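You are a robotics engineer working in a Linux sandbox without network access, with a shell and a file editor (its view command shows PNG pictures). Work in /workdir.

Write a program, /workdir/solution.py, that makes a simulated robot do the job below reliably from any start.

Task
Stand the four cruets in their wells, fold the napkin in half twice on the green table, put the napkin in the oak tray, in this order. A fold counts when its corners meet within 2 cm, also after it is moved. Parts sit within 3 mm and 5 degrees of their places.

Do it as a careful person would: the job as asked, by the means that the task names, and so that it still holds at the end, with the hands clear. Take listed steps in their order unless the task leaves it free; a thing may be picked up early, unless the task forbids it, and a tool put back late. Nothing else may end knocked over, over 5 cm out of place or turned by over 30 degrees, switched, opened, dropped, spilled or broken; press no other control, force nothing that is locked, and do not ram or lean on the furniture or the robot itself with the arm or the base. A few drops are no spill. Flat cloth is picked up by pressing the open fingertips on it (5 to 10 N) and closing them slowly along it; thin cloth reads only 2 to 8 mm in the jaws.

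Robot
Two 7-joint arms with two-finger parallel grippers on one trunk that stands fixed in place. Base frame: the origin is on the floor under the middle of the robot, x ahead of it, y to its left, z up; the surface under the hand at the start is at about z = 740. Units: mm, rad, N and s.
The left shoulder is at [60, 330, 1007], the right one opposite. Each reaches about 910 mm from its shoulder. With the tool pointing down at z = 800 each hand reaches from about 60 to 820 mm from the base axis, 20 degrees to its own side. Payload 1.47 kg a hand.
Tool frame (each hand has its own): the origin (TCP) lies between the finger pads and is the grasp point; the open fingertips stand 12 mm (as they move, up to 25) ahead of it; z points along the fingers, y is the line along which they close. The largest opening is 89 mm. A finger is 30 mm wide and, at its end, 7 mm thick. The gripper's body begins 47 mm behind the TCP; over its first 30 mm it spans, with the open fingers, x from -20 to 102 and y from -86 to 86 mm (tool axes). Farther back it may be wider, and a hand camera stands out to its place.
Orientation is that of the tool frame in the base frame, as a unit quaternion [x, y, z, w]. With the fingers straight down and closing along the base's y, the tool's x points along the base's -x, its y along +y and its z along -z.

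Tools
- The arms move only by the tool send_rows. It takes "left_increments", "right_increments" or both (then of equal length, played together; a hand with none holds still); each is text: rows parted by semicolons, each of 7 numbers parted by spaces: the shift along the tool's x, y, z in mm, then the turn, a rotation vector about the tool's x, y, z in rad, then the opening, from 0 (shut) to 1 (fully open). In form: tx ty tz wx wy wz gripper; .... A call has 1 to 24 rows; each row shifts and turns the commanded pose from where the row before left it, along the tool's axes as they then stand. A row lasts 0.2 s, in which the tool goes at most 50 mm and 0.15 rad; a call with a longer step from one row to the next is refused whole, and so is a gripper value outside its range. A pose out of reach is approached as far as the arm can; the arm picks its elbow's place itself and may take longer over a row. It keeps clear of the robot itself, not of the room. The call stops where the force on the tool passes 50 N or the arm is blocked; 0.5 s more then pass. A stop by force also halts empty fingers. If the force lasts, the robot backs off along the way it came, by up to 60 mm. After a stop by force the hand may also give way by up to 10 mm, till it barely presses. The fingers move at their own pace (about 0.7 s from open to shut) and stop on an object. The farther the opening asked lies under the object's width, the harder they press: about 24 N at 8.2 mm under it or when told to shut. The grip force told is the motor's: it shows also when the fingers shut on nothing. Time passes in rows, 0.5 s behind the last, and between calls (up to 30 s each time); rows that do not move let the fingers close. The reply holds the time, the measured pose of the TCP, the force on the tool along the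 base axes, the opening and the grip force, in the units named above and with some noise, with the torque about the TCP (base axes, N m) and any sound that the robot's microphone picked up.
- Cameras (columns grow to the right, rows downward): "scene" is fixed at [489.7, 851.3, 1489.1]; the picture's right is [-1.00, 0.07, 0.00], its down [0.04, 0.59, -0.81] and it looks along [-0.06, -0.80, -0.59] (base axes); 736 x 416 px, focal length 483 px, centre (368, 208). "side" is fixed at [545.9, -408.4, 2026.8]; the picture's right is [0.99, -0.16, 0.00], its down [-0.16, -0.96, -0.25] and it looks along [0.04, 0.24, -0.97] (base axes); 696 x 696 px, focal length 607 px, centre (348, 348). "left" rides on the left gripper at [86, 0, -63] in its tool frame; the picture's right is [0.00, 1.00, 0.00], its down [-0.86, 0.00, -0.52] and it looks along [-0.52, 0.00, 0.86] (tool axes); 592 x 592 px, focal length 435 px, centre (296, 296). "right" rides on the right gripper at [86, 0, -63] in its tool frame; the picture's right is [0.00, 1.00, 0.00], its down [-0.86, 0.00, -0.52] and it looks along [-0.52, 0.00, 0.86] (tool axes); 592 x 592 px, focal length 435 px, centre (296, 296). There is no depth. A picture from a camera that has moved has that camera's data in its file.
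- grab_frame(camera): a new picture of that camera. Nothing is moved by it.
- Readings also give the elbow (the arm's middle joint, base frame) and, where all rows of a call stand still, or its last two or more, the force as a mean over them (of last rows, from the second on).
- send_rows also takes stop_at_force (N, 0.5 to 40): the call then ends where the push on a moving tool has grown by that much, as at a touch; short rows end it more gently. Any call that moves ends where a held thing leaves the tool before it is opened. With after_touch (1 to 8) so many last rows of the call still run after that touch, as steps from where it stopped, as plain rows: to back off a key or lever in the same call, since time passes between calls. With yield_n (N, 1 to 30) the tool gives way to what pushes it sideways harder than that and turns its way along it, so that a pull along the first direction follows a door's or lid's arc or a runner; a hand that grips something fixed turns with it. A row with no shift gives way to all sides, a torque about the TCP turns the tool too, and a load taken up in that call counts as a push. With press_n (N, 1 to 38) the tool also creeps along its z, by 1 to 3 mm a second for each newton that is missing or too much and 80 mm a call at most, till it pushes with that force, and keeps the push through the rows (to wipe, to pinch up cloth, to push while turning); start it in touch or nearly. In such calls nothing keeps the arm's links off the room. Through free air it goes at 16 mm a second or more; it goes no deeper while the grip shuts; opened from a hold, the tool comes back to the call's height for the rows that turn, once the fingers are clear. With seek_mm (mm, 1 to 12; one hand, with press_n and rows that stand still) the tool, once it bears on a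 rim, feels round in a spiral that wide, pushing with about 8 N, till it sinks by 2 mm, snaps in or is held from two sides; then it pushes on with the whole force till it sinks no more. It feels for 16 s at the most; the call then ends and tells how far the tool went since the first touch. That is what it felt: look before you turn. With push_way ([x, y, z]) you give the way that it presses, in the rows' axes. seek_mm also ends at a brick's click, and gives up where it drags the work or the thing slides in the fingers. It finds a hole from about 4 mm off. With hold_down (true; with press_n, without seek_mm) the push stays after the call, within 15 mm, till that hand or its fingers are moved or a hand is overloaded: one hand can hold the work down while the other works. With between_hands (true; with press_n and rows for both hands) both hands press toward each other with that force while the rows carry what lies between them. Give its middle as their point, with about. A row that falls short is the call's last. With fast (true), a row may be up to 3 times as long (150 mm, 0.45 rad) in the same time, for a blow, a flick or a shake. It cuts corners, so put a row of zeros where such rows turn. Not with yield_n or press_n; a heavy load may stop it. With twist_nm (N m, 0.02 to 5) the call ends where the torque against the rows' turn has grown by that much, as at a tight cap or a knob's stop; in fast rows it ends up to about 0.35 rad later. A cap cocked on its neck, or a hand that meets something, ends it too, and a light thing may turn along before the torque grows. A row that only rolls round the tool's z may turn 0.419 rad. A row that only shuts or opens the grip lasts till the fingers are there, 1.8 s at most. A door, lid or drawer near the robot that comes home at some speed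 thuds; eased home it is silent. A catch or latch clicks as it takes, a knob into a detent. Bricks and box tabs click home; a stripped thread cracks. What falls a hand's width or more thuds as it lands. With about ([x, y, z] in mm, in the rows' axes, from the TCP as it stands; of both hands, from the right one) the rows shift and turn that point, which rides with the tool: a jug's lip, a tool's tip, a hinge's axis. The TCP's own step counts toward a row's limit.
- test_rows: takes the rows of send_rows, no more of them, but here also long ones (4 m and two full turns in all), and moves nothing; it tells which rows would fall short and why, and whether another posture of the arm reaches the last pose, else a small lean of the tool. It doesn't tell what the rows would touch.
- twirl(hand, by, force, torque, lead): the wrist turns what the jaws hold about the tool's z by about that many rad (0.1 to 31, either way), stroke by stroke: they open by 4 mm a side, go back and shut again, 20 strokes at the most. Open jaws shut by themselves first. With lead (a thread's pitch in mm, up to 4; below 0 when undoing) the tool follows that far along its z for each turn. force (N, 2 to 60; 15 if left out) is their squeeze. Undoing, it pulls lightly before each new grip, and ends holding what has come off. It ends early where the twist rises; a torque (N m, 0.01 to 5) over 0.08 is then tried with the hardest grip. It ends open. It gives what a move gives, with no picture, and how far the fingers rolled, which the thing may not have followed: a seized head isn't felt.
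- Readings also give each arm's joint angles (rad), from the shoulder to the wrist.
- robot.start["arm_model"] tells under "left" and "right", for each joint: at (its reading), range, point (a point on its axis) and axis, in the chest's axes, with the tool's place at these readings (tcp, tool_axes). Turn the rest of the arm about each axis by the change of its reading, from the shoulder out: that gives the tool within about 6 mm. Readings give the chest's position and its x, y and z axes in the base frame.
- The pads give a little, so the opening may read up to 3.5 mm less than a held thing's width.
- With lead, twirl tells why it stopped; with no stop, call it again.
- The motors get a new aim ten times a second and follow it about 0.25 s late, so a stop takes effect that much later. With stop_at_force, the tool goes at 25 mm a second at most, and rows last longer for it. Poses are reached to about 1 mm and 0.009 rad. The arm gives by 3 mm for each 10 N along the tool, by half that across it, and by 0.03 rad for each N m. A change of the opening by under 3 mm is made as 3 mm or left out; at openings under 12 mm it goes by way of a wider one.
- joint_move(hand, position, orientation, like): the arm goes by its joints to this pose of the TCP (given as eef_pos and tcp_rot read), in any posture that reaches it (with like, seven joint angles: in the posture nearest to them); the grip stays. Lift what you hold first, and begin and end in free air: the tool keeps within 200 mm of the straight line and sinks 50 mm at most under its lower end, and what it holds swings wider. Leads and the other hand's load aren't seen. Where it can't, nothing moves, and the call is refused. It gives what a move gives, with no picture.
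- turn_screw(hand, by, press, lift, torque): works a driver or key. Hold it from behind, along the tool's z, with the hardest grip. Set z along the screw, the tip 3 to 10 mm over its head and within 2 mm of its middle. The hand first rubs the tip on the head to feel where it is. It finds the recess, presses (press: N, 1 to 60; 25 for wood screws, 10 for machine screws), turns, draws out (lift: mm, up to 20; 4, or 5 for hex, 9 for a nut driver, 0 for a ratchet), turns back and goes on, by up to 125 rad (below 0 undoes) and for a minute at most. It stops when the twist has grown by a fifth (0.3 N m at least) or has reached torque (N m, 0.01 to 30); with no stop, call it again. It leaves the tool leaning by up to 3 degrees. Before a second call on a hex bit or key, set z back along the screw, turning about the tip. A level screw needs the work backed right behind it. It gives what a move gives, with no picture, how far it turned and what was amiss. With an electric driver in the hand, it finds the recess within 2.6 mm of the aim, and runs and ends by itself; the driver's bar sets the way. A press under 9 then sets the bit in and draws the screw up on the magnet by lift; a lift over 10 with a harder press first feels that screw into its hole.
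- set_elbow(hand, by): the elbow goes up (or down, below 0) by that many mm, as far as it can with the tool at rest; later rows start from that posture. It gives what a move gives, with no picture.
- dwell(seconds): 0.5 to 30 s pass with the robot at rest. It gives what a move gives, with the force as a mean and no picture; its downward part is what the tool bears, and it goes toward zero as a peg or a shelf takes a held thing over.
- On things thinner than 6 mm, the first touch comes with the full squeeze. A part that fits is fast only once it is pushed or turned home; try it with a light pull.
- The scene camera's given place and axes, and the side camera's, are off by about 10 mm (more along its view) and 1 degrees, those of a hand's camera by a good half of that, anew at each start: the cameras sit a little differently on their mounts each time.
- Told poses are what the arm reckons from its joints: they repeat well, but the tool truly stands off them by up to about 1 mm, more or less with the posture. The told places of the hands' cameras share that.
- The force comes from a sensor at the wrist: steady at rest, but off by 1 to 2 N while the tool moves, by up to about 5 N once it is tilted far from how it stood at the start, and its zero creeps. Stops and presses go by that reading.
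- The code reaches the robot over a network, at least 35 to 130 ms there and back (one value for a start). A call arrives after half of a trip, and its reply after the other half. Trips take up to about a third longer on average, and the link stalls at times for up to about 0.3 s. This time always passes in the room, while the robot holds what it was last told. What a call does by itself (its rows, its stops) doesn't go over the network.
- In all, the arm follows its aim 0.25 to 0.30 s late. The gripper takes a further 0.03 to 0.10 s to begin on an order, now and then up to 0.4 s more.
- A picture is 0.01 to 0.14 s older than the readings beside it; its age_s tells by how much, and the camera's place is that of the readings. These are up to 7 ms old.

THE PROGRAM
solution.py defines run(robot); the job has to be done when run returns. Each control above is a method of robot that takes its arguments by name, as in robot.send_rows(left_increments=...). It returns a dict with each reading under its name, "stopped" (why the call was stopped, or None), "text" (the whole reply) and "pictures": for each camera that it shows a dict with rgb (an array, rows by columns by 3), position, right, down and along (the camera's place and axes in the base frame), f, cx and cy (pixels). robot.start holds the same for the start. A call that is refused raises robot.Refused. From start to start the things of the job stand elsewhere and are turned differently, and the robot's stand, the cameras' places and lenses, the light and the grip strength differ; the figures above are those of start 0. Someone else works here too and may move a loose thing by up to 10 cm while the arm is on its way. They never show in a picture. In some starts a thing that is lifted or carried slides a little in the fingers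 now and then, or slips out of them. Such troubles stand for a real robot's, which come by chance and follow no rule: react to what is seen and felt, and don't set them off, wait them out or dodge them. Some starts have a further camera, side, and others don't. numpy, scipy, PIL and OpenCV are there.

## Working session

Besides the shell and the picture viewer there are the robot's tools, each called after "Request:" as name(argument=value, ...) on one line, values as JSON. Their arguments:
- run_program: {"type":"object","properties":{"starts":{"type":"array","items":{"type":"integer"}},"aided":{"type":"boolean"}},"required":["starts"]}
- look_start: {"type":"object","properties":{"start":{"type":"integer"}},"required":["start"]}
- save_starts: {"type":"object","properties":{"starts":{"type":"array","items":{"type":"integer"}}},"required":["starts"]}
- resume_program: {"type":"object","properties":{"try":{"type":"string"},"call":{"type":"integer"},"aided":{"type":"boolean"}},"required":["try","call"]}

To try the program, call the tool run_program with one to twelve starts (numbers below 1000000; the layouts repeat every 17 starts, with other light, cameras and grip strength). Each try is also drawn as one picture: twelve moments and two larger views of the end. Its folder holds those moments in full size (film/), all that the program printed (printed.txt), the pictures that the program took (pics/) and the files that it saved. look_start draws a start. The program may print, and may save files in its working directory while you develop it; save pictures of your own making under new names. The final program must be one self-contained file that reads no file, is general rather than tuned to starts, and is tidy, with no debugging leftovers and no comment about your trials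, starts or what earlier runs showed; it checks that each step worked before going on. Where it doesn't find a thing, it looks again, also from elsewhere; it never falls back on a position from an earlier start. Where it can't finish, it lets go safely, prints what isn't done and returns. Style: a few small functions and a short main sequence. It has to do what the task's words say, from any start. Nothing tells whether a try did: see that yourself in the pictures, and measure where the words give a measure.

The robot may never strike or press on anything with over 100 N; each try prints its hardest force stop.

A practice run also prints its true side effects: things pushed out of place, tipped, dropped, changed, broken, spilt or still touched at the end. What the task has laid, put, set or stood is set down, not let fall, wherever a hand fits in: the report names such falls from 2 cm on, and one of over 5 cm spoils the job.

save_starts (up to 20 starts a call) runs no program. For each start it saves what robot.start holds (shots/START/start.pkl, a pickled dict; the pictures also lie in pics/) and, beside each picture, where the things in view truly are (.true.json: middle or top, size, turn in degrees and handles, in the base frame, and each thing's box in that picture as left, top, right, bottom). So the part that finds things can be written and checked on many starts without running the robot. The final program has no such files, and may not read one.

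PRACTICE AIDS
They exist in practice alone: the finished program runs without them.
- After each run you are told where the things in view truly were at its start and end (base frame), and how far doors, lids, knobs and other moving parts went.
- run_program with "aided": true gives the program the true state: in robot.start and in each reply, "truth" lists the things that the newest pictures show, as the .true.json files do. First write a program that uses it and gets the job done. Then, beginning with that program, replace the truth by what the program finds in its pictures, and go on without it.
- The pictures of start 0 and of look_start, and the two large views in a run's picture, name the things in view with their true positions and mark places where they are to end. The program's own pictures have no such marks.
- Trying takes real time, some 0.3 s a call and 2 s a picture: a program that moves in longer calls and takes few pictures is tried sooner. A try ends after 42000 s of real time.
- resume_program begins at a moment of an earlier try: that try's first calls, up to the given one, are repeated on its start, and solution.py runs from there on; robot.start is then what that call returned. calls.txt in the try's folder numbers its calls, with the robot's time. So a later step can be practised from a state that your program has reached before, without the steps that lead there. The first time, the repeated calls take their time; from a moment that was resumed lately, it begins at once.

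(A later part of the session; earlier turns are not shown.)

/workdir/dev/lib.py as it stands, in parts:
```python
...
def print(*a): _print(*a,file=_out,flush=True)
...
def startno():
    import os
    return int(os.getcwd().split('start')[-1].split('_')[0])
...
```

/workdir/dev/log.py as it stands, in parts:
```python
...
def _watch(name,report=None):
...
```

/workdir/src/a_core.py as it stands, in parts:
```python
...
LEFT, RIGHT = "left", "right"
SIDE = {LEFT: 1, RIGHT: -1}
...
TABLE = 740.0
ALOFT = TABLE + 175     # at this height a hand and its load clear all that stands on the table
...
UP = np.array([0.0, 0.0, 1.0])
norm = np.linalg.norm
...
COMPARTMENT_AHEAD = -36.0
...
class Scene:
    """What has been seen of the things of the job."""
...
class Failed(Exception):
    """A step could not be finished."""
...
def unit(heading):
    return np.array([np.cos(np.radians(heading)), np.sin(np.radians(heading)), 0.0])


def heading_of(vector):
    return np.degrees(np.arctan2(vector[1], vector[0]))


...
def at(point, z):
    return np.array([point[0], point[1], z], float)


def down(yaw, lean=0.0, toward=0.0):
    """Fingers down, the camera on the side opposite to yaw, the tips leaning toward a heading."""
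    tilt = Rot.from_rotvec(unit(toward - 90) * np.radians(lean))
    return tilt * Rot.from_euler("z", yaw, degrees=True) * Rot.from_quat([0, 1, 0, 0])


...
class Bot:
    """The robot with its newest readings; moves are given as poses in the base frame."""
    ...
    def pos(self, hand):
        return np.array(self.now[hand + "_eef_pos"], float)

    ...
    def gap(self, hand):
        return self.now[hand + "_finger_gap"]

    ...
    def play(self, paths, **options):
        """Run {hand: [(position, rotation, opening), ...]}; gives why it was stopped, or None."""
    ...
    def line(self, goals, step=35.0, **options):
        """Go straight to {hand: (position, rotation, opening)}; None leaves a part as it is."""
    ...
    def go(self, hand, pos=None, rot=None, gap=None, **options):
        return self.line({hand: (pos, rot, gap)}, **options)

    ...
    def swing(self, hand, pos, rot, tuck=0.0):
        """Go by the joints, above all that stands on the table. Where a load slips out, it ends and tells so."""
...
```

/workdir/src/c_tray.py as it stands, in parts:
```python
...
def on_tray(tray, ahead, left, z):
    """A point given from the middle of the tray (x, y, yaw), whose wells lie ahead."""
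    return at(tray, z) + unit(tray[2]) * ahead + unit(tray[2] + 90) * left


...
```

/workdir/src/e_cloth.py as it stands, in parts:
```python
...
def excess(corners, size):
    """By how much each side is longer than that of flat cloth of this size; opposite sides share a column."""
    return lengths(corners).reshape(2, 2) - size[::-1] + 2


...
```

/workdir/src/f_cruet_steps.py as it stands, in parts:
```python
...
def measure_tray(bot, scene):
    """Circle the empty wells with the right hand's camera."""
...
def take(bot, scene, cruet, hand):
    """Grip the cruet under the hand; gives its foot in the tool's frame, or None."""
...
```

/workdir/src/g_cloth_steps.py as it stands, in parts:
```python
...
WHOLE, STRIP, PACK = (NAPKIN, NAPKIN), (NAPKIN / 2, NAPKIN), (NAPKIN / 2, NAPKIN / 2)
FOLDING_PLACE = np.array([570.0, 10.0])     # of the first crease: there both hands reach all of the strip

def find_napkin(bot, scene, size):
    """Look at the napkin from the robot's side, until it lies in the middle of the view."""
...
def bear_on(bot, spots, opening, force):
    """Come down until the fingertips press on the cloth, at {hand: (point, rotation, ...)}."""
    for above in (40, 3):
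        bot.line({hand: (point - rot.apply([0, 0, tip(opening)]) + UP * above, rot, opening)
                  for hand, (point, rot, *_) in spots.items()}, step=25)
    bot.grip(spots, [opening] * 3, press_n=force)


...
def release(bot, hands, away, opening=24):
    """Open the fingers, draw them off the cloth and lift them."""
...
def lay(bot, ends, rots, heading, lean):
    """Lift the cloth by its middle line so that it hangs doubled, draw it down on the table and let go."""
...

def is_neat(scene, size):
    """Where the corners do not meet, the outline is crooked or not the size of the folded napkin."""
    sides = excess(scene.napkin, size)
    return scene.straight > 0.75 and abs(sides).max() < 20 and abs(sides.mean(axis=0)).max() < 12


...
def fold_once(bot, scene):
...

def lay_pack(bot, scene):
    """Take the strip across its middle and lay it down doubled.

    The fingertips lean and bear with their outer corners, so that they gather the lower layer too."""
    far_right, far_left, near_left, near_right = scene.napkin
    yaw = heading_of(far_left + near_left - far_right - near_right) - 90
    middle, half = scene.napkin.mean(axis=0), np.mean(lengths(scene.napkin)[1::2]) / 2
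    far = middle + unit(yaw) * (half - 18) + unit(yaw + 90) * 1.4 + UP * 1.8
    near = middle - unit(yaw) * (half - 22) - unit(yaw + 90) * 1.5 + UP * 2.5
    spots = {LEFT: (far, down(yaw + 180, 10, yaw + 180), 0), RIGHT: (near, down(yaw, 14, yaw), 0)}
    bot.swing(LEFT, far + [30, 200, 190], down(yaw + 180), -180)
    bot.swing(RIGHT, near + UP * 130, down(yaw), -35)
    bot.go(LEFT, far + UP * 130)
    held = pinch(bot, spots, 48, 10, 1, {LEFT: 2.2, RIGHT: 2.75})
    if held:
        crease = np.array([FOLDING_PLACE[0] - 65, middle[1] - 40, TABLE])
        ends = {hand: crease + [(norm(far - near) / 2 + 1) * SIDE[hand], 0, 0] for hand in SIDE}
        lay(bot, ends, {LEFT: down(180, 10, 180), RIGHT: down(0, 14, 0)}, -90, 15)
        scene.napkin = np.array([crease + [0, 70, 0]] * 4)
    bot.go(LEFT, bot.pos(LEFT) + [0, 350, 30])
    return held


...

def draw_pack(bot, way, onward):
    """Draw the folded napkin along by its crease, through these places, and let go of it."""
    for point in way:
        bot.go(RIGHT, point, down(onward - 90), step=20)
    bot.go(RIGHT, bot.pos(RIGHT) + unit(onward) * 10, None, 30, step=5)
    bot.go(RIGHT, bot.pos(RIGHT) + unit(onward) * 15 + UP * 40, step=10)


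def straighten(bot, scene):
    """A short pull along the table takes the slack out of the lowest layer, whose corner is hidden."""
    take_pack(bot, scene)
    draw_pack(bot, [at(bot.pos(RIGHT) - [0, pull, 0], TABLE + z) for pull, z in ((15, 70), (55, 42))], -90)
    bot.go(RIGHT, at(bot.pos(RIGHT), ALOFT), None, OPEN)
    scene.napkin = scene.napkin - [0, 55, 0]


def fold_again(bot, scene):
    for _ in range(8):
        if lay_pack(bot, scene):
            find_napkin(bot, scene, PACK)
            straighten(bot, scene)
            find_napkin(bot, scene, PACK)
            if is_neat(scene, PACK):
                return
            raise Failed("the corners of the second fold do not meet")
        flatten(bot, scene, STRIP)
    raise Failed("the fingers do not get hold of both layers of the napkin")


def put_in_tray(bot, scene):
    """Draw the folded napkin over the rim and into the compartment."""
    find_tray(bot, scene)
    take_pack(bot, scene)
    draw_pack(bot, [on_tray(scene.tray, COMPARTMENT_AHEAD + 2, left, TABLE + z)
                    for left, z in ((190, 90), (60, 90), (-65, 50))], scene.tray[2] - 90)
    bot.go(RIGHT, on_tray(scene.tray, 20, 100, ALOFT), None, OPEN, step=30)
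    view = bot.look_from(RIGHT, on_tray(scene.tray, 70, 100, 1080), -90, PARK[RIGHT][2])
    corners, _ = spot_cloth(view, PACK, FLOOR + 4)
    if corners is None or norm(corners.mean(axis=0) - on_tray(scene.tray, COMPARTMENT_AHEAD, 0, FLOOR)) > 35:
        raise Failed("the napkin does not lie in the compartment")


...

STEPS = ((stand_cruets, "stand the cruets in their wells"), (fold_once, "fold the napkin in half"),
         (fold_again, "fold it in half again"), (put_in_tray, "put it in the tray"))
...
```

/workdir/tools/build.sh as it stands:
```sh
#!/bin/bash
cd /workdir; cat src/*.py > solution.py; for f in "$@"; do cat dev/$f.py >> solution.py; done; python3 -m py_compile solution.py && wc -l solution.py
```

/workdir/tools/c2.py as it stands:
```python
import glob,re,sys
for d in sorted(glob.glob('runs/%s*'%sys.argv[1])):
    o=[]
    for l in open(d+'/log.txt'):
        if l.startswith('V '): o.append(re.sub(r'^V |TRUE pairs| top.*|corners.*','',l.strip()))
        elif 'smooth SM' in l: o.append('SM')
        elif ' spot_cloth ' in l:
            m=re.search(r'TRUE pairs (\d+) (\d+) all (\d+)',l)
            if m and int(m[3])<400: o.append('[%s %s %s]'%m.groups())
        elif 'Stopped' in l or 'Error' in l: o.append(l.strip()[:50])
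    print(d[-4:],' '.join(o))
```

```bash
cd /workdir; python3 - <<'E'
p='src/g_cloth_steps.py'; s=open(p).read()
def cut(a,b,new):
    global s
    i=s.index(a); j=s.index(b,i); s=s[:i]+new+s[j:]
cut('def is_neat(','def lay_pack(','''def is_neat(scene, size, within):
    """Where the corners do not meet, the outline is crooked or not the size of the folded napkin."""
    sides = excess(scene.napkin, size)
    return scene.straight > 0.93 - within / 110 and abs(sides).max() < within and abs(sides.mean(axis=0)).max() < 12


def span(bot, right, left, inside, drift=0):
    """Bring the hands over the two ends of a line across the napkin; gives their spots on it."""
    spots = {hand: (at(end - unit(heading_of(outward)) * inside, TABLE + 1), down(heading_of(outward)), drift)
             for hand, end, outward in ((RIGHT, right, right - left), (LEFT, left, left - right))}
    for hand, (point, rot, _) in spots.items():
        bot.swing(hand, at(point, ALOFT), rot)
    return spots


def smooth(bot, scene):
    """Bear on both ends of the shorter diagonal and stroke outward, by as much as it is too short."""
    right, left = min(scene.napkin[[0, 2]], scene.napkin[[3, 1]], key=lambda ends: norm(ends[1] - ends[0]))
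    stroke = unit(heading_of(left - right)) * np.clip(norm(WHOLE) + 4 - norm(left - right), 8, 50) / 2
    bear_on(bot, span(bot, right, left, 55), 24, 5)
    bot.line({hand: (bot.pos(hand) + stroke * SIDE[hand], None, None) for hand in SIDE}, step=3, press_n=5)
    release(bot, SIDE, UP * 40)


def flatten(bot, scene):
    """Look at the open napkin, and smooth it for as long as ridges make it too short or too narrow."""
    find_napkin(bot, scene, WHOLE)
    for _ in range(5):
        if excess(scene.napkin, WHOLE).mean(axis=0).min() > -13:
            return
        if scene.straight < 0.4:
            raise Failed("the napkin is too rumpled to be smoothed")
        smooth(bot, scene)
        find_napkin(bot, scene, WHOLE)


def take_middle(bot, scene):
    """Take the open napkin at both ends of its middle line."""
    flatten(bot, scene)
    far_right, far_left, near_left, near_right = scene.napkin
    spots = span(bot, (far_right + near_right) / 2, (far_left + near_left) / 2, 24)
    return pinch(bot, spots, 46, 6, 10, {LEFT: 1.0, RIGHT: 1.0})


def take_crease(bot, scene):
    """Take the strip at both ends of its crease: the inner fingers stay, the outer ones push the crease up."""
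    find_napkin(bot, scene, STRIP)
    far_right, far_left, _, _ = scene.napkin
    inward = unit(heading_of(far_left - far_right) + 90)
    spots = span(bot, far_right + inward * BITE[0], far_left + inward * BITE[0], 24, inward / 2)
    return pinch(bot, spots, *BITE[1:], {LEFT: 1.0, RIGHT: 1.0})


def lay_strip(bot, scene, take=take_middle):
    """Lay the napkin down as a strip; an untidy one is hung up by its crease and laid anew."""
    crease = at(np.maximum(FOLDING_PLACE, scene.tray[:2] + [30, 330]), TABLE)
    for within in (10, 10, 15, 20, 20):
        if take(bot, scene):
            lay(bot, {hand: crease + [0, 145 * SIDE[hand], 0] for hand in SIDE},
                {LEFT: down(90), RIGHT: down(-90)}, 0, 25)
            scene.napkin, take = np.array([crease - [65, 0, 0]] * 4), take_crease
            find_napkin(bot, scene, STRIP)
            if is_neat(scene, STRIP, within):
                return
    raise Failed("the corners of the first fold cannot be brought to meet")


''')
cut('def draw_pack(','def put_in_tray(','''def fold_again(bot, scene):
    for _ in range(6):
        if lay_pack(bot, scene):
            find_napkin(bot, scene, PACK)
            if is_neat(scene, PACK, 20):
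                return
            raise Failed("the corners of the second fold do not meet")
        lay_strip(bot, scene, take_crease)
    raise Failed("the fingers do not get hold of both layers of the napkin")


''')
cut('    draw_pack(bot, [on_tray','    bot.go(RIGHT, on_tray(scene.tray, 20, 100, ALOFT)','''    for left, z in ((190, 90), (60, 90), (-65, 50)):
        bot.go(RIGHT, on_tray(scene.tray, COMPARTMENT_AHEAD + 2, left, TABLE + z), down(scene.tray[2] - 180), step=20)
    onward = unit(scene.tray[2] - 90)
    bot.go(RIGHT, bot.pos(RIGHT) + onward * 10, None, 30, step=5)
    bot.go(RIGHT, bot.pos(RIGHT) + onward * 15 + UP * 40, step=10)
''')
s=s.replace('(fold_once, "fold','(lay_strip, "fold')
s=s.replace('FOLDING_PLACE = np','BITE = [2, 46, 8, 10]\nFOLDING_PLACE = np')
open(p,'w').write(s)
E
cat > dev/e40.py <<'E'

_th=thickness
def thickness(b,h):
    r=_th(b,h)
    if 'take_middle' not in _stack: print('V',('c' if 'take_crease' in _stack else '')+h[0],'%.1f@%d'%(b.gap(h),b.now[h+'_grasp_force']))
    return r
_watch('take_middle'); _watch('take_crease')
def _run(robot):
    bot,scene=Bot(robot),Scene(); measure_tray(bot,scene)
    try:
        lay_strip(bot,scene); fold_again(bot,scene)
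        put_in_tray(bot,scene); print('V done')
    except Failed as e: print('Stopped',e)
E
cat > dev/v.py <<'E'
_p=pinch; _first=[1,1]
_k=[3516,3518,3521,3523,3527,3540,3525,3528,3530,3533,3535,3538].index(startno())
BITE[:]=[[2,46,8,10],[5,50,12,10],[2,46,8,3]][_k%3]; print('V',BITE)
def pinch(bot,spots,opening,force,rows,least):
    if rows==1 and _first:
        _first.pop(); return _p(bot,spots,44,8,10,{LEFT:0,RIGHT:99})
    return _p(bot,spots,opening,force,rows,least)
E
tools/build.sh log e40 v
```

```text
1316 solution.py
```

Request:
run_program(starts=[3516,3518,3521,3523,3527,3540,3525,3528,3530,3533,3535,3538], aided=true)

```text
start 3516: the program ran to its end; ended at 292 s after 169 calls; force stops 0; side effects: none; picture: runs/070_start3516/film.png
truly, at the start (base frame, mm): salt shaker middle [550.0, 281.0, 771.0], turned -129.0 degrees; pepper shaker middle [653.0, 342.0, 773.0], turned 91.0 degrees; vinegar cruet middle [408.0, 330.0, 785.0], turned 124.0 degrees; oil cruet middle [737.0, 279.0, 785.0], turned -90.0 degrees; napkin middle [521.0, 6.0, 741.0], its own corners [[701.0, -150.0, 741.0], [675.0, 186.0, 741.0], [341.0, 160.0, 741.0], [363.0, -170.0, 741.0]], 100% lying open; green table top [695.0, -33.0, 740.0], turned 90.0 degrees; oak tray top [474.0, -330.0, 748.0], turned 90.0 degrees; oak tray middle [510.0, -330.0, 752.0], turned -90.0 degrees
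truly, at the end (base frame, mm): salt shaker middle [550.0, 281.0, 771.0], turned -129.0 degrees; pepper shaker middle [653.0, 342.0, 773.0], turned 91.0 degrees; vinegar cruet middle [408.0, 330.0, 785.0], turned 124.0 degrees; oil cruet middle [737.0, 279.0, 785.0], turned -90.0 degrees; napkin middle [499.0, 2.0, 741.0], its own corners [[424.0, -171.0, 741.0], [415.0, 166.0, 741.0], [417.0, 168.0, 741.0], [427.0, -169.0, 742.0]], 51% lying open; green table top [695.0, -33.0, 740.0], turned 90.0 degrees; oak tray top [474.0, -330.0, 748.0], turned 90.0 degrees; oak tray middle [510.0, -330.0, 752.0], turned -90.0 degrees; tray leaflet middle [841.0, -302.0, 873.0], turned -93.0 degrees

start 3518: the program ran to its end; ended at 342 s after 199 calls; force stops 0; side effects: none; picture: runs/070_start3518/film.png
truly, at the start (base frame, mm): salt shaker middle [389.0, 217.0, 771.0], turned 177.0 degrees; pepper shaker middle [458.0, 300.0, 773.0], turned -67.0 degrees; vinegar cruet middle [601.0, 383.0, 785.0], turned -100.0 degrees; oil cruet middle [683.0, 265.0, 785.0], turned 56.0 degrees; napkin middle [578.0, 68.0, 742.0], its own corners [[768.0, -73.0, 741.0], [723.0, 249.0, 741.0], [390.0, 204.0, 740.0], [432.0, -116.0, 741.0]], 98% lying open; green table top [745.0, -33.0, 740.0], turned 90.0 degrees; oak tray top [524.0, -330.0, 748.0], turned 90.0 degrees; oak tray middle [560.0, -330.0, 752.0], turned -90.0 degrees
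truly, at the end (base frame, mm): salt shaker middle [389.0, 217.0, 771.0], turned 177.0 degrees; pepper shaker middle [458.0, 300.0, 773.0], turned -67.0 degrees; vinegar cruet middle [601.0, 383.0, 785.0], turned -100.0 degrees; oil cruet middle [683.0, 265.0, 785.0], turned 56.0 degrees; napkin middle [551.0, 1.0, 743.0], its own corners [[462.0, -174.0, 741.0], [457.0, 162.0, 741.0], [509.0, 177.0, 741.0], [495.0, -154.0, 742.0]], 50% lying open; green table top [745.0, -33.0, 740.0], turned 90.0 degrees; oak tray top [524.0, -330.0, 748.0], turned 90.0 degrees

start 3521: the program ran to its end; ended at 290 s after 170 calls; force stops 0; side effects: none; picture: runs/070_start3521/film.png
truly, at the start (base frame, mm): salt shaker middle [296.0, 328.0, 771.0], turned -48.0 degrees; pepper shaker middle [296.0, 390.0, 773.0], turned -177.0 degrees; vinegar cruet middle [480.0, 376.0, 785.0], turned 64.0 degrees; oil cruet middle [706.0, 302.0, 785.0], turned 84.0 degrees; napkin middle [445.0, 82.0, 741.0], its own corners [[636.0, -60.0, 741.0], [586.0, 273.0, 741.0], [254.0, 222.0, 741.0], [300.0, -105.0, 741.0]], 100% lying open; green table top [595.0, 17.0, 740.0], turned 90.0 degrees; oak tray top [374.0, -280.0, 748.0], turned 90.0 degrees; oak tray middle [410.0, -280.0, 752.0], turned -90.0 degrees
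truly, at the end (base frame, mm): salt shaker middle [296.0, 328.0, 771.0], turned -48.0 degrees; pepper shaker middle [296.0, 390.0, 773.0], turned -177.0 degrees; vinegar cruet middle [480.0, 376.0, 785.0], turned 64.0 degrees; oil cruet middle [706.0, 302.0, 785.0], turned 84.0 degrees; napkin middle [502.0, 42.0, 741.0], its own corners [[446.0, -138.0, 741.0], [401.0, 198.0, 741.0], [403.0, 199.0, 741.0], [448.0, -137.0, 742.0]], 51% lying open; green table top [595.0, 17.0, 740.0], turned 90.0 degrees; oak tray top [374.0, -280.0, 748.0], turned 90.0 degrees; tray leaflet middle [816.0, -183.0, 873.0], turned -99.0 degrees; oak tray middle [410.0, -280.0, 752.0], turned -90.0 degrees

start 3523: the program ran to its end; ended at 298 s after 168 calls; force stops 0; side effects: none; picture: runs/070_start3523/film.png
truly, at the start (base frame, mm): salt shaker middle [575.0, 254.0, 771.0], turned 114.0 degrees; pepper shaker middle [456.0, 369.0, 773.0], turned 58.0 degrees; vinegar cruet middle [427.0, 229.0, 785.0], turned -125.0 degrees; oil cruet middle [605.0, 356.0, 785.0], turned -62.0 degrees; napkin middle [563.0, 6.0, 741.0], its own corners [[766.0, -120.0, 741.0], [689.0, 205.0, 741.0], [362.0, 130.0, 741.0], [435.0, -193.0, 741.0]], 100% lying open; green table top [745.0, -33.0, 740.0], turned 90.0 degrees; oak tray top [524.0, -330.0, 748.0], turned 90.0 degrees; oak tray middle [560.0, -330.0, 752.0], turned -90.0 degrees
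truly, at the end (base frame, mm): salt shaker middle [575.0, 254.0, 771.0], turned 114.0 degrees; pepper shaker middle [456.0, 369.0, 773.0], turned 58.0 degrees; vinegar cruet middle [427.0, 229.0, 785.0], turned -125.0 degrees; oil cruet middle [605.0, 356.0, 785.0], turned -62.0 degrees; napkin middle [520.0, 10.0, 742.0], its own corners [[464.0, -170.0, 741.0], [417.0, 160.0, 741.0], [430.0, 173.0, 741.0], [464.0, -165.0, 742.0]], 50% lying open; green table top [745.0, -33.0, 740.0], turned 90.0 degrees; oak tray top [524.0, -330.0, 748.0], turned 90.0 degrees; oak tray middle [560.0, -330.0, 752.0], turned -90.0 degrees; tray leaflet middle [968.0, -187.0, 873.0], turned -73.0 degrees

start 3527: the program ran to its end; ended at 315 s after 177 calls; force stops 0; side effects: none; picture: runs/070_start3527/film.png
truly, at the start (base frame, mm): salt shaker middle [315.0, 330.0, 771.0], turned -113.0 degrees; pepper shaker middle [484.0, 406.0, 773.0], turned 5.0 degrees; vinegar cruet middle [437.0, 273.0, 785.0], turned 61.0 degrees; oil cruet middle [549.0, 380.0, 785.0], turned -164.0 degrees; napkin middle [428.0, 4.0, 741.0], its own corners [[613.0, -146.0, 741.0], [577.0, 188.0, 741.0], [243.0, 152.0, 741.0], [275.0, -177.0, 741.0]], 100% lying open; green table top [595.0, -33.0, 740.0], turned 90.0 degrees; oak tray middle [410.0, -330.0, 752.0], turned -90.0 degrees; tray leaflet middle [802.0, -276.0, 873.0], turned -79.0 degrees
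truly, at the end (base frame, mm): salt shaker middle [315.0, 330.0, 771.0], turned -113.0 degrees; pepper shaker middle [484.0, 406.0, 773.0], turned 5.0 degrees; vinegar cruet middle [437.0, 273.0, 785.0], turned 61.0 degrees; oil cruet middle [549.0, 380.0, 785.0], turned -164.0 degrees; napkin middle [508.0, 7.0, 742.0], its own corners [[427.0, -171.0, 741.0], [418.0, 169.0, 741.0], [451.0, 184.0, 741.0], [433.0, -154.0, 742.0]], 52% lying open; green table top [595.0, -33.0, 740.0], turned 90.0 degrees; oak tray top [374.0, -330.0, 748.0], turned 90.0 degrees; tray leaflet middle [802.0, -276.0, 873.0], turned -79.0 degrees; oak tray middle [410.0, -330.0, 752.0], turned -90.0 degrees

start 3540: the program ran to its end; ended at 290 s after 171 calls; force stops 0; side effects: none; picture: runs/070_start3540/film.png
truly, at the start (base frame, mm): salt shaker middle [575.0, 254.0, 771.0], turned 114.0 degrees; pepper shaker middle [456.0, 369.0, 773.0], turned 58.0 degrees; vinegar cruet middle [427.0, 229.0, 785.0], turned -125.0 degrees; oil cruet middle [605.0, 356.0, 785.0], turned -62.0 degrees; napkin middle [563.0, 6.0, 741.0], its own corners [[766.0, -120.0, 741.0], [689.0, 205.0, 741.0], [362.0, 130.0, 741.0], [435.0, -193.0, 741.0]], 100% lying open; green table top [745.0, -33.0, 740.0], turned 90.0 degrees; oak tray top [524.0, -330.0, 748.0], turned 90.0 degrees; oak tray middle [560.0, -330.0, 752.0], turned -90.0 degrees
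truly, at the end (base frame, mm): salt shaker middle [575.0, 254.0, 771.0], turned 114.0 degrees; pepper shaker middle [456.0, 369.0, 773.0], turned 58.0 degrees; vinegar cruet middle [427.0, 229.0, 785.0], turned -125.0 degrees; oil cruet middle [605.0, 356.0, 785.0], turned -62.0 degrees; napkin middle [526.0, 17.0, 741.0], its own corners [[471.0, -162.0, 741.0], [425.0, 168.0, 741.0], [427.0, 175.0, 741.0], [471.0, -161.0, 742.0]], 51% lying open; green table top [745.0, -33.0, 740.0], turned 90.0 degrees; oak tray top [524.0, -330.0, 748.0], turned 90.0 degrees; oak tray middle [560.0, -330.0, 752.0], turned -90.0 degrees; tray leaflet middle [968.0, -187.0, 873.0], turned -73.0 degrees

start 3525: the program ran to its end; ended at 295 s after 171 calls; force stops 0; side effects: none; picture: runs/070_start3525/film.png
truly, at the start (base frame, mm): salt shaker middle [663.0, 227.0, 771.0], turned 57.0 degrees; pepper shaker middle [487.0, 255.0, 773.0], turned 172.0 degrees; vinegar cruet middle [361.0, 366.0, 785.0], turned -7.0 degrees; oil cruet middle [251.0, 401.0, 785.0], turned -129.0 degrees; napkin middle [408.0, 55.0, 741.0], its own corners [[592.0, -96.0, 741.0], [558.0, 238.0, 741.0], [224.0, 204.0, 741.0], [254.0, -125.0, 741.0]], 100% lying open; green table top [595.0, -33.0, 740.0], turned 90.0 degrees; oak tray top [374.0, -330.0, 748.0], turned 90.0 degrees; oak tray middle [410.0, -330.0, 752.0], turned -90.0 degrees; tray leaflet middle [780.0, -297.0, 873.0], turned -95.0 degrees
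truly, at the end (base frame, mm): salt shaker middle [663.0, 227.0, 771.0], turned 57.0 degrees; pepper shaker middle [487.0, 255.0, 773.0], turned 172.0 degrees; vinegar cruet middle [361.0, 366.0, 785.0], turned -7.0 degrees; oil cruet middle [251.0, 401.0, 785.0], turned -129.0 degrees; napkin middle [506.0, 16.0, 741.0], its own corners [[448.0, -162.0, 741.0], [400.0, 167.0, 741.0], [418.0, 176.0, 741.0], [448.0, -157.0, 742.0]], 51% lying open; green table top [595.0, -33.0, 740.0], turned 90.0 degrees; oak tray top [374.0, -330.0, 748.0], turned 90.0 degrees; tray leaflet middle [780.0, -297.0, 873.0], turned -95.0 degrees; oak tray middle [410.0, -330.0, 752.0], turned -90.0 degrees

start 3528: the program ran to its end; ended at 347 s after 181 calls; force stops 0; side effects: none; picture: runs/070_start3528/film.png
truly, at the start (base frame, mm): salt shaker middle [593.0, 268.0, 771.0], turned 111.0 degrees; pepper shaker middle [343.0, 316.0, 773.0], turned -168.0 degrees; vinegar cruet middle [490.0, 387.0, 785.0], turned 0.0 degrees; oil cruet middle [766.0, 340.0, 785.0], turned -51.0 degrees; napkin middle [447.0, 63.0, 741.0], its own corners [[642.0, -75.0, 741.0], [583.0, 256.0, 741.0], [254.0, 198.0, 741.0], [307.0, -129.0, 741.0]], 100% lying open; green table top [645.0, -33.0, 740.0], turned 90.0 degrees; oak tray top [424.0, -330.0, 748.0], turned 90.0 degrees; oak tray middle [460.0, -330.0, 752.0], turned -90.0 degrees
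truly, at the end (base frame, mm): salt shaker middle [593.0, 268.0, 771.0], turned 111.0 degrees; pepper shaker middle [343.0, 316.0, 773.0], turned -168.0 degrees; vinegar cruet middle [490.0, 387.0, 785.0], turned 0.0 degrees; oil cruet middle [766.0, 340.0, 785.0], turned -51.0 degrees; napkin middle [511.0, -3.0, 743.0], its own corners [[464.0, -209.0, 741.0], [426.0, 90.0, 741.0], [510.0, 199.0, 741.0], [456.0, -127.0, 741.0]], 60% lying open; green table top [645.0, -33.0, 740.0], turned 90.0 degrees; oak tray top [424.0, -330.0, 748.0], turned 90.0 degrees

start 3530: the program ran to its end; ended at 379 s after 218 calls; force stops 0; side effects: none; picture: runs/070_start3530/film.png
truly, at the start (base frame, mm): salt shaker middle [424.0, 228.0, 771.0], turned 151.0 degrees; pepper shaker middle [724.0, 218.0, 773.0], turned 13.0 degrees; vinegar cruet middle [520.0, 232.0, 785.0], turned 95.0 degrees; oil cruet middle [713.0, 292.0, 785.0], turned -131.0 degrees; napkin middle [518.0, 11.0, 741.0], its own corners [[707.0, -134.0, 741.0], [661.0, 200.0, 741.0], [329.0, 154.0, 741.0], [371.0, -174.0, 741.0]], 100% lying open; green table top [695.0, -33.0, 740.0], turned 90.0 degrees; oak tray top [474.0, -330.0, 748.0], turned 90.0 degrees; oak tray middle [510.0, -330.0, 752.0], turned -90.0 degrees
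truly, at the end (base frame, mm): salt shaker middle [424.0, 228.0, 771.0], turned 151.0 degrees; pepper shaker middle [724.0, 218.0, 773.0], turned 13.0 degrees; vinegar cruet middle [520.0, 232.0, 785.0], turned 95.0 degrees; oil cruet middle [713.0, 292.0, 785.0], turned -131.0 degrees; napkin middle [604.0, 2.0, 741.0], its own corners [[489.0, -146.0, 741.0], [558.0, 175.0, 741.0], [565.0, 185.0, 741.0], [492.0, -140.0, 742.0]], 51% lying open; green table top [695.0, -33.0, 740.0], turned 90.0 degrees; oak tray top [474.0, -330.0, 748.0], turned 90.0 degrees; tray leaflet middle [928.0, -227.0, 873.0], turned -94.0 degrees; oak tray middle [510.0, -330.0, 752.0], turned -90.0 degrees

start 3533: the program ran to its end; ended at 286 s after 169 calls; force stops 0; side effects: none; picture: runs/070_start3533/film.png
truly, at the start (base frame, mm): salt shaker middle [550.0, 281.0, 771.0], turned -129.0 degrees; pepper shaker middle [653.0, 342.0, 773.0], turned 91.0 degrees; vinegar cruet middle [408.0, 330.0, 785.0], turned 124.0 degrees; oil cruet middle [737.0, 279.0, 785.0], turned -90.0 degrees; napkin middle [521.0, 6.0, 741.0], its own corners [[701.0, -150.0, 741.0], [675.0, 186.0, 741.0], [341.0, 160.0, 741.0], [363.0, -170.0, 741.0]], 100% lying open; green table top [695.0, -33.0, 740.0], turned 90.0 degrees; oak tray top [474.0, -330.0, 748.0], turned 90.0 degrees; oak tray middle [510.0, -330.0, 752.0], turned -90.0 degrees; tray leaflet middle [841.0, -302.0, 873.0], turned -93.0 degrees
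truly, at the end (base frame, mm): salt shaker middle [550.0, 281.0, 771.0], turned -129.0 degrees; pepper shaker middle [653.0, 342.0, 773.0], turned 91.0 degrees; vinegar cruet middle [408.0, 330.0, 785.0], turned 124.0 degrees; oil cruet middle [737.0, 279.0, 785.0], turned -90.0 degrees; napkin middle [503.0, 17.0, 742.0], its own corners [[459.0, -167.0, 741.0], [390.0, 161.0, 741.0], [405.0, 176.0, 741.0], [457.0, -158.0, 742.0]], 51% lying open; green table top [695.0, -33.0, 740.0], turned 90.0 degrees; oak tray top [474.0, -330.0, 748.0], turned 90.0 degrees; oak tray middle [510.0, -330.0, 752.0], turned -90.0 degrees; tray leaflet middle [841.0, -302.0, 873.0], turned -93.0 degrees

start 3535: the program ran to its end; ended at 448 s after 240 calls; force stops 0; side effects: none; picture: runs/070_start3535/film.png
truly, at the start (base frame, mm): salt shaker middle [389.0, 217.0, 771.0], turned 177.0 degrees; pepper shaker middle [458.0, 300.0, 773.0], turned -67.0 degrees; vinegar cruet middle [601.0, 382.0, 785.0], turned -100.0 degrees; oil cruet middle [683.0, 264.0, 785.0], turned 56.0 degrees; napkin middle [578.0, 68.0, 742.0], its own corners [[768.0, -73.0, 741.0], [723.0, 249.0, 741.0], [390.0, 204.0, 740.0], [432.0, -116.0, 741.0]], 98% lying open; green table top [745.0, -33.0, 740.0], turned 90.0 degrees; oak tray top [524.0, -330.0, 748.0], turned 90.0 degrees; oak tray middle [560.0, -330.0, 752.0], turned -90.0 degrees
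truly, at the end (base frame, mm): salt shaker middle [389.0, 217.0, 771.0], turned 177.0 degrees; pepper shaker middle [458.0, 300.0, 773.0], turned -67.0 degrees; vinegar cruet middle [601.0, 382.0, 785.0], turned -100.0 degrees; oil cruet middle [683.0, 264.0, 785.0], turned 56.0 degrees; napkin middle [528.0, 11.0, 742.0], its own corners [[422.0, -154.0, 741.0], [443.0, 182.0, 741.0], [474.0, 181.0, 741.0], [473.0, -156.0, 742.0]], 54% lying open; green table top [745.0, -33.0, 740.0], turned 90.0 degrees; oak tray top [524.0, -330.0, 748.0], turned 90.0 degrees

start 3538: the program ran to its end; ended at 264 s after 163 calls; force stops 0; side effects: none; picture: runs/070_start3538/film.png
truly, at the start (base frame, mm): salt shaker middle [296.0, 328.0, 771.0], turned -48.0 degrees; pepper shaker middle [296.0, 390.0, 773.0], turned -177.0 degrees; vinegar cruet middle [480.0, 376.0, 785.0], turned 64.0 degrees; oil cruet middle [706.0, 302.0, 785.0], turned 84.0 degrees; napkin middle [445.0, 82.0, 741.0], its own corners [[636.0, -60.0, 741.0], [586.0, 273.0, 741.0], [254.0, 222.0, 741.0], [300.0, -105.0, 741.0]], 100% lying open; green table top [595.0, 17.0, 740.0], turned 90.0 degrees; oak tray top [374.0, -280.0, 748.0], turned 90.0 degrees; oak tray middle [410.0, -280.0, 752.0], turned -90.0 degrees
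truly, at the end (base frame, mm): salt shaker middle [296.0, 328.0, 771.0], turned -48.0 degrees; pepper shaker middle [296.0, 390.0, 773.0], turned -177.0 degrees; vinegar cruet middle [480.0, 376.0, 785.0], turned 64.0 degrees; oil cruet middle [706.0, 302.0, 785.0], turned 84.0 degrees; napkin middle [512.0, 50.0, 741.0], its own corners [[440.0, -122.0, 741.0], [426.0, 215.0, 741.0], [428.0, 215.0, 742.0], [443.0, -123.0, 741.0]], 52% lying open; oak tray top [374.0, -280.0, 748.0], turned 90.0 degrees; tray leaflet middle [816.0, -183.0, 873.0], turned -99.0 degrees; oak tray middle [410.0, -280.0, 752.0], turned -90.0 degrees
```

```bash
cd /workdir; python3 tools/c2.py 070 | cut -c1-260; grep -E "spot_cloth|squeeze|  #" runs/070_start3516/log.txt | cut -c1-200 | sed -n 3,14p; grep -A7 "take_crease'\] joint_move l" runs/070_start3516/all.txt | grep -v joint_move | cut -c1-250 | sed 's/el \[[^]]*\] q \[[^]]*\]\?//g' | head -8
```

```text
3516 [2, 46, 8, 10] r 1.9@20 l 1.9@21 [2 1 337] l 3.3@20 r 3.7@20 [1 2 335] cr 0.0@17 [1 1 337] cr 0.0@17 [2 3 338] cr 0.0@17 [3 2 335] cr 0.0@17 [2 3 340] cr 1.5@20 cl 0.0@16 Stopped the corners of the first fold cannot be br
3518 [5, 50, 12, 10] SM r 2.1@22 l 2.1@21 [4 6 341] l 2.9@21 r 2.1@20 [8 5 338] cr 2.1@22 cl 0.0@17 [5 6 341] cr 2.1@22 cl 1.5@21 [19 36 347] [19 36 347] cr 2.1@19 cl 1.5@19 [21 37 347] [21 37 347] cr 4.4@22 cl 2.9@22 [25 37 347] [25 37 347] cr 3.6@22 cl 2.9@2
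3521 [2, 46, 8, 3] r 2.1@17 l 2.1@18 [2 1 338] l 2.8@20 r 3.9@20 [1 2 335] cr 0.0@17 [1 1 340] cr 0.0@17 [1 1 339] cr 0.0@17 [1 1 338] cr 0.0@17 [2 1 338] cr 0.0@17 Stopped the corners of the first fold cannot be br
3523 [2, 46, 8, 10] r 1.9@19 l 1.9@21 [2 3 339] l 2.7@22 r 4.3@22 [1 2 332] cr 0.0@18 [5 17 343] cr 0.0@17 [5 17 344] cr 0.0@18 [6 13 345] cr 0.0@17 [6 16 345] cr 0.0@18 Stopped the corners of the first fold cannot be br
3525 [2, 46, 8, 10] r 2.1@27 l 2.1@28 [3 2 338] l 2.9@28 r 2.1@27 [6 14 341] cr 0.0@16 [5 5 341] cr 0.0@22 [5 6 340] cr 0.0@21 [5 12 343] cr 0.0@22 [5 8 341] cr 0.0@22 Stopped the corners of the first fold cannot be br
3527 [5, 50, 12, 10] r 2.2@17 l 2.2@20 [1 1 338] l 3.2@21 r 4.3@20 [2 1 337] cr 0.0@16 [1 2 337] cr 2.5@16 cl 0.0@17 [2 2 336] cr 3.2@20 cl 2.2@21 [19 39 356] [19 39 356] cr 2.9@20 cl 0.0@16 [18 36 356] cr 3.2@20 cl 0.0@17 Stopped the corners of the first fold
3528 [5, 50, 12, 10] r 2.0@27 l 2.0@27 [2 2 338] l 2.7@27 r 3.7@27 [2 2 337] cr 3.1@27 cl 1.7@28 [14 38 352] [14 38 352] cr 2.4@28 cl 10.9@28 [17 44 356] cr 2.7@27 cl 2.4@27 [22 55 358] [22 55 358] cr 2.7@19 cl 2.0@27 [39 80 375] [39 80 375] cr 2.7@18 cl 2.0@2
3530 [2, 46, 8, 3] r 2.0@27 l 2.0@27 [4 2 340] l 2.8@27 r 3.6@28 [4 2 334] cr 2.0@28 cl 2.0@17 [4 9 341] l 2.8@27 r 2.5@27 [3 17 339] cr 0.0@15 [4 17 343] cr 0.0@22 [5 14 341] cr 0.0@22 [8 13 344] cr 2.0@10 cl 0.0@22 [7 13 344] cr 2.0@24 cl 0.0@18 Stopped the 
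3533 [2, 46, 8, 10] r 2.0@28 l 2.0@28 [3 4 339] l 2.6@28 r 4.0@27 [2 1 336] cr 0.0@22 [7 23 347] cr 0.0@22 [7 17 346] cr 0.0@19 [7 16 345] cr 0.0@22 [9 23 349] cr 0.0@16 Stopped the corners of the first fold cannot be br
3535 [5, 50, 12, 10] SM r 1.9@28 l 1.9@27 [4 7 342] l 2.7@18 r 2.4@21 [6 8 336] cr 2.7@27 cl 4.1@27 [35 4 334] l 2.7@28 r 3.5@27 [35 4 332] cr 2.7@20 cl 1.9@27 [9 17 345] [9 17 345] cr 2.4@27 cl 2.4@27 [19 35 355] [19 35 355] cr 1.9@27 cl 1.9@27 [19 35 347] [1
3538 [2, 46, 8, 3] r 2.0@25 l 2.0@24 [2 2 337] l 2.9@28 r 2.0@28 [2 4 335] cr 0.9@24 [2 1 338] cr 0.0@22 [3 1 337] cr 0.0@22 [2 2 338] cr 0.0@19 [3 2 337] cr 0.0@22 Stopped the corners of the first fold cannot be br
3540 [2, 46, 8, 3] r 1.9@21 l 1.9@21 [3 3 338] l 3.2@21 r 3.5@20 [1 2 337] cr 0.0@16 [1 2 330] cr 0.0@17 [2 2 338] cr 0.0@17 [1 3 338] cr 0.0@17 [1 7 338] cr 0.0@17 Stopped the corners of the first fold cannot be br
48 t82 spot_cloth [[586, -160], [587, 178], [422, 178], [417, -159]] [338. 165. 337. 169.] 0.96 TRUE pairs 2 1 all 337 top 744 [[420, -159], [421, 178], [420, 178], [418, -158]]
59 t106 squeeze ('l', 3.7, 20.3) ('r', 3.7, 21.0)
74 t127 spot_cloth [[602, -155], [570, 175], [406, 158], [434, -174]] [332. 166. 334. 169.] 0.88 TRUE pairs 1 2 all 335 top 747 [[437, -174], [405, 159], [403, 158], [436, -173]]
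81 t140 squeeze ('r', 0.0, 17.2) ('l', 1.9, 20.8)
93 t156 spot_cloth [[602, -154], [562, 172], [399, 156], [436, -179]] [329. 164. 336. 168.] 0.89 TRUE pairs 1 1 all 337 top 749 [[438, -178], [398, 157], [397, 156], [438, -177]]
102 t179 squeeze ('r', 0.0, 17.2) ('l', 0.0, 17.1)
114 t196 spot_cloth [[597, -153], [564, 172], [402, 162], [430, -176]] [327. 163. 339. 169.] 0.91 TRUE pairs 2 3 all 338 top 749 [[433, -175], [401, 160], [403, 162], [434, -173]]
121 t210 squeeze ('r', 0.0, 17.1) ('l', 0.0, 17.2)
133 t226 spot_cloth [[592, -156], [568, 173], [402, 161], [427, -173]] [330. 166. 335. 166.] 0.91 TRUE pairs 3 2 all 335 top 750 [[428, -173], [400, 160], [402, 161], [430, -171]]
141 t243 squeeze ('r', 0.0, 17.8) ('l', 0.0, 17.0)
153 t259 spot_cloth [[593, -155], [571, 173], [407, 166], [426, -173]] [329. 165. 340. 168.] 0.95 TRUE pairs 2 3 all 340 top 752 [[428, -173], [406, 164], [408, 166], [429, -171]]
162 t282 squeeze ('r', 1.5, 20.6) ('l', 0.0, 16.8)
78 135.3 ['bear_on'] send_rows l [570.5, 150.6, 803.3] F [-0.4, 0.1, 0.1] gap 45.9 0.1  r [597.8, -132.0, 804.0] F [0.2, 0.3, 0.3] gap 45.5 0.1 
79 136.3 ['bear_on'] send_rows l [571.0, 151.7, 766.9] F [-0.3, 0.1, 0.0] gap 45.9 0.1  r [597.9, -131.2, 768.3] F [0.0, 0.4, 0.2] gap 45.5 0.0 
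80 137.6 ['bear_on'] send_rows l [571.7, 151.7, 764.0] F [-1.9, 1.2, 8.3] gap 46.6 2.0  r [599.2, -130.4, 765.0] F [-1.1, -0.2, 9.4] gap 46.2 2.2 
81 140.4 ['pinch'] send_rows l [551.8, 149.2, 765.7] F [1.3, 0.3, 8.3] gap 1.9 20.8  r [577.4, -132.7, 766.1] F [1.6, 0.7, 7.2] gap 0.0 17.2 
82 142.0 ['pinch'] send_rows l [547.7, 149.4, 778.0] F [-0.4, 0.1, 0.0] gap 1.9 20.8  r [575.5, -133.5, 779.1] F [0.1, -0.1, 0.1] gap 0.0 17.2 
83 143.3 ['pinch'] send_rows l [549.6, 149.2, 765.4] F [-1.7, 0.7, 8.1] gap 1.9 20.9  r [576.6, -133.1, 765.9] F [-0.2, -0.6, 7.0] gap 0.0 16.7 
84 144.3 ['pinch'] send_rows l [549.6, 149.2, 765.4] F [-1.6, 0.6, 8.1] gap 1.9 20.6  r [576.7, -133.1, 765.9] F [-1.2, -0.4, 8.4] gap 0.0 17.5 
--
```

```bash
cd /workdir; cp src/g_cloth_steps.py dev/old_relay.txt; cp src_bak_068/g_cloth_steps.py src/; python3 - <<'E'
p='src/g_cloth_steps.py'; s=open(p).read()
def cut(a,b,new):
    global s
    i=s.index(a); j=s.index(b,i); s=s[:i]+new+s[j:]
cut('def draw_pack(','def fold_again(','')
s=s.replace('''            straighten(bot, scene)
            find_napkin(bot, scene, PACK)
''','')
cut('    draw_pack(bot, [on_tray','    bot.go(RIGHT, on_tray(scene.tray, 20, 100, ALOFT)','''    for left, z in ((190, 90), (60, 90), (-65, 50)):
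        bot.go(RIGHT, on_tray(scene.tray, COMPARTMENT_AHEAD + 2, left, TABLE + z), down(scene.tray[2] - 180), step=20)
    onward = unit(scene.tray[2] - 90)
    bot.go(RIGHT, bot.pos(RIGHT) + onward * 10, None, 30, step=5)
    bot.go(RIGHT, bot.pos(RIGHT) + onward * 15 + UP * 40, step=10)
''')
open(p,'w').write(s)
E
diff src/g_cloth_steps.py src_bak_068/g_cloth_steps.py | grep -c '^[<>]'
cat > dev/e41.py <<'E'

_k=[3516,3518,3521,3523,3527,3540,3525,3528,3530,3533,3535,3538].index(startno())
_lay=lay
def lay2(bot, ends, rots, heading, lean):
    paths = {hand: [] for hand in ends}
    for ahead in np.linspace(-280, 0, 15):
        height = np.interp(ahead, [-280, -135, -14, 0], [182, 140, 15, 10])
        trailing = Rot.from_rotvec(unit(heading + 90) * np.radians(lean * max(0, 1 + ahead / 160)))
        for hand, end in ends.items():
            rot = trailing * rots[hand]
            paths[hand].append((end + unit(heading) * ahead + UP * height - rot.apply([0, 0, 25]), rot, 0))
    bot.line({hand: (bot.pos(hand) + UP * 164, None, None) for hand in ends}, step=30)
    bot.line({hand: (*path[0][:2], None) for hand, path in paths.items()}, step=30)
    bot.play(paths)
    release(bot, ends, UP * 60 + unit(heading) * 35)
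if _k%2: lay=lay2
_p=pinch
def pinch(bot,spots,opening,force,rows,least):
    r=_p(bot,spots,OP if opening==46 else opening,force,rows,least); print('V',*['%.1f'%bot.gap(h) for h in spots]); return r
OP=[18,18,26,26][_k%4]; print('V','new' if _k%2 else 'old',OP)
def _run(robot):
    bot,scene=Bot(robot),Scene(); measure_tray(bot,scene)
    try:
        fold_once(bot,scene)
    except Failed as e: print('Stopped',e)
E
tools/build.sh log e41
```

```text
25
1313 solution.py
```

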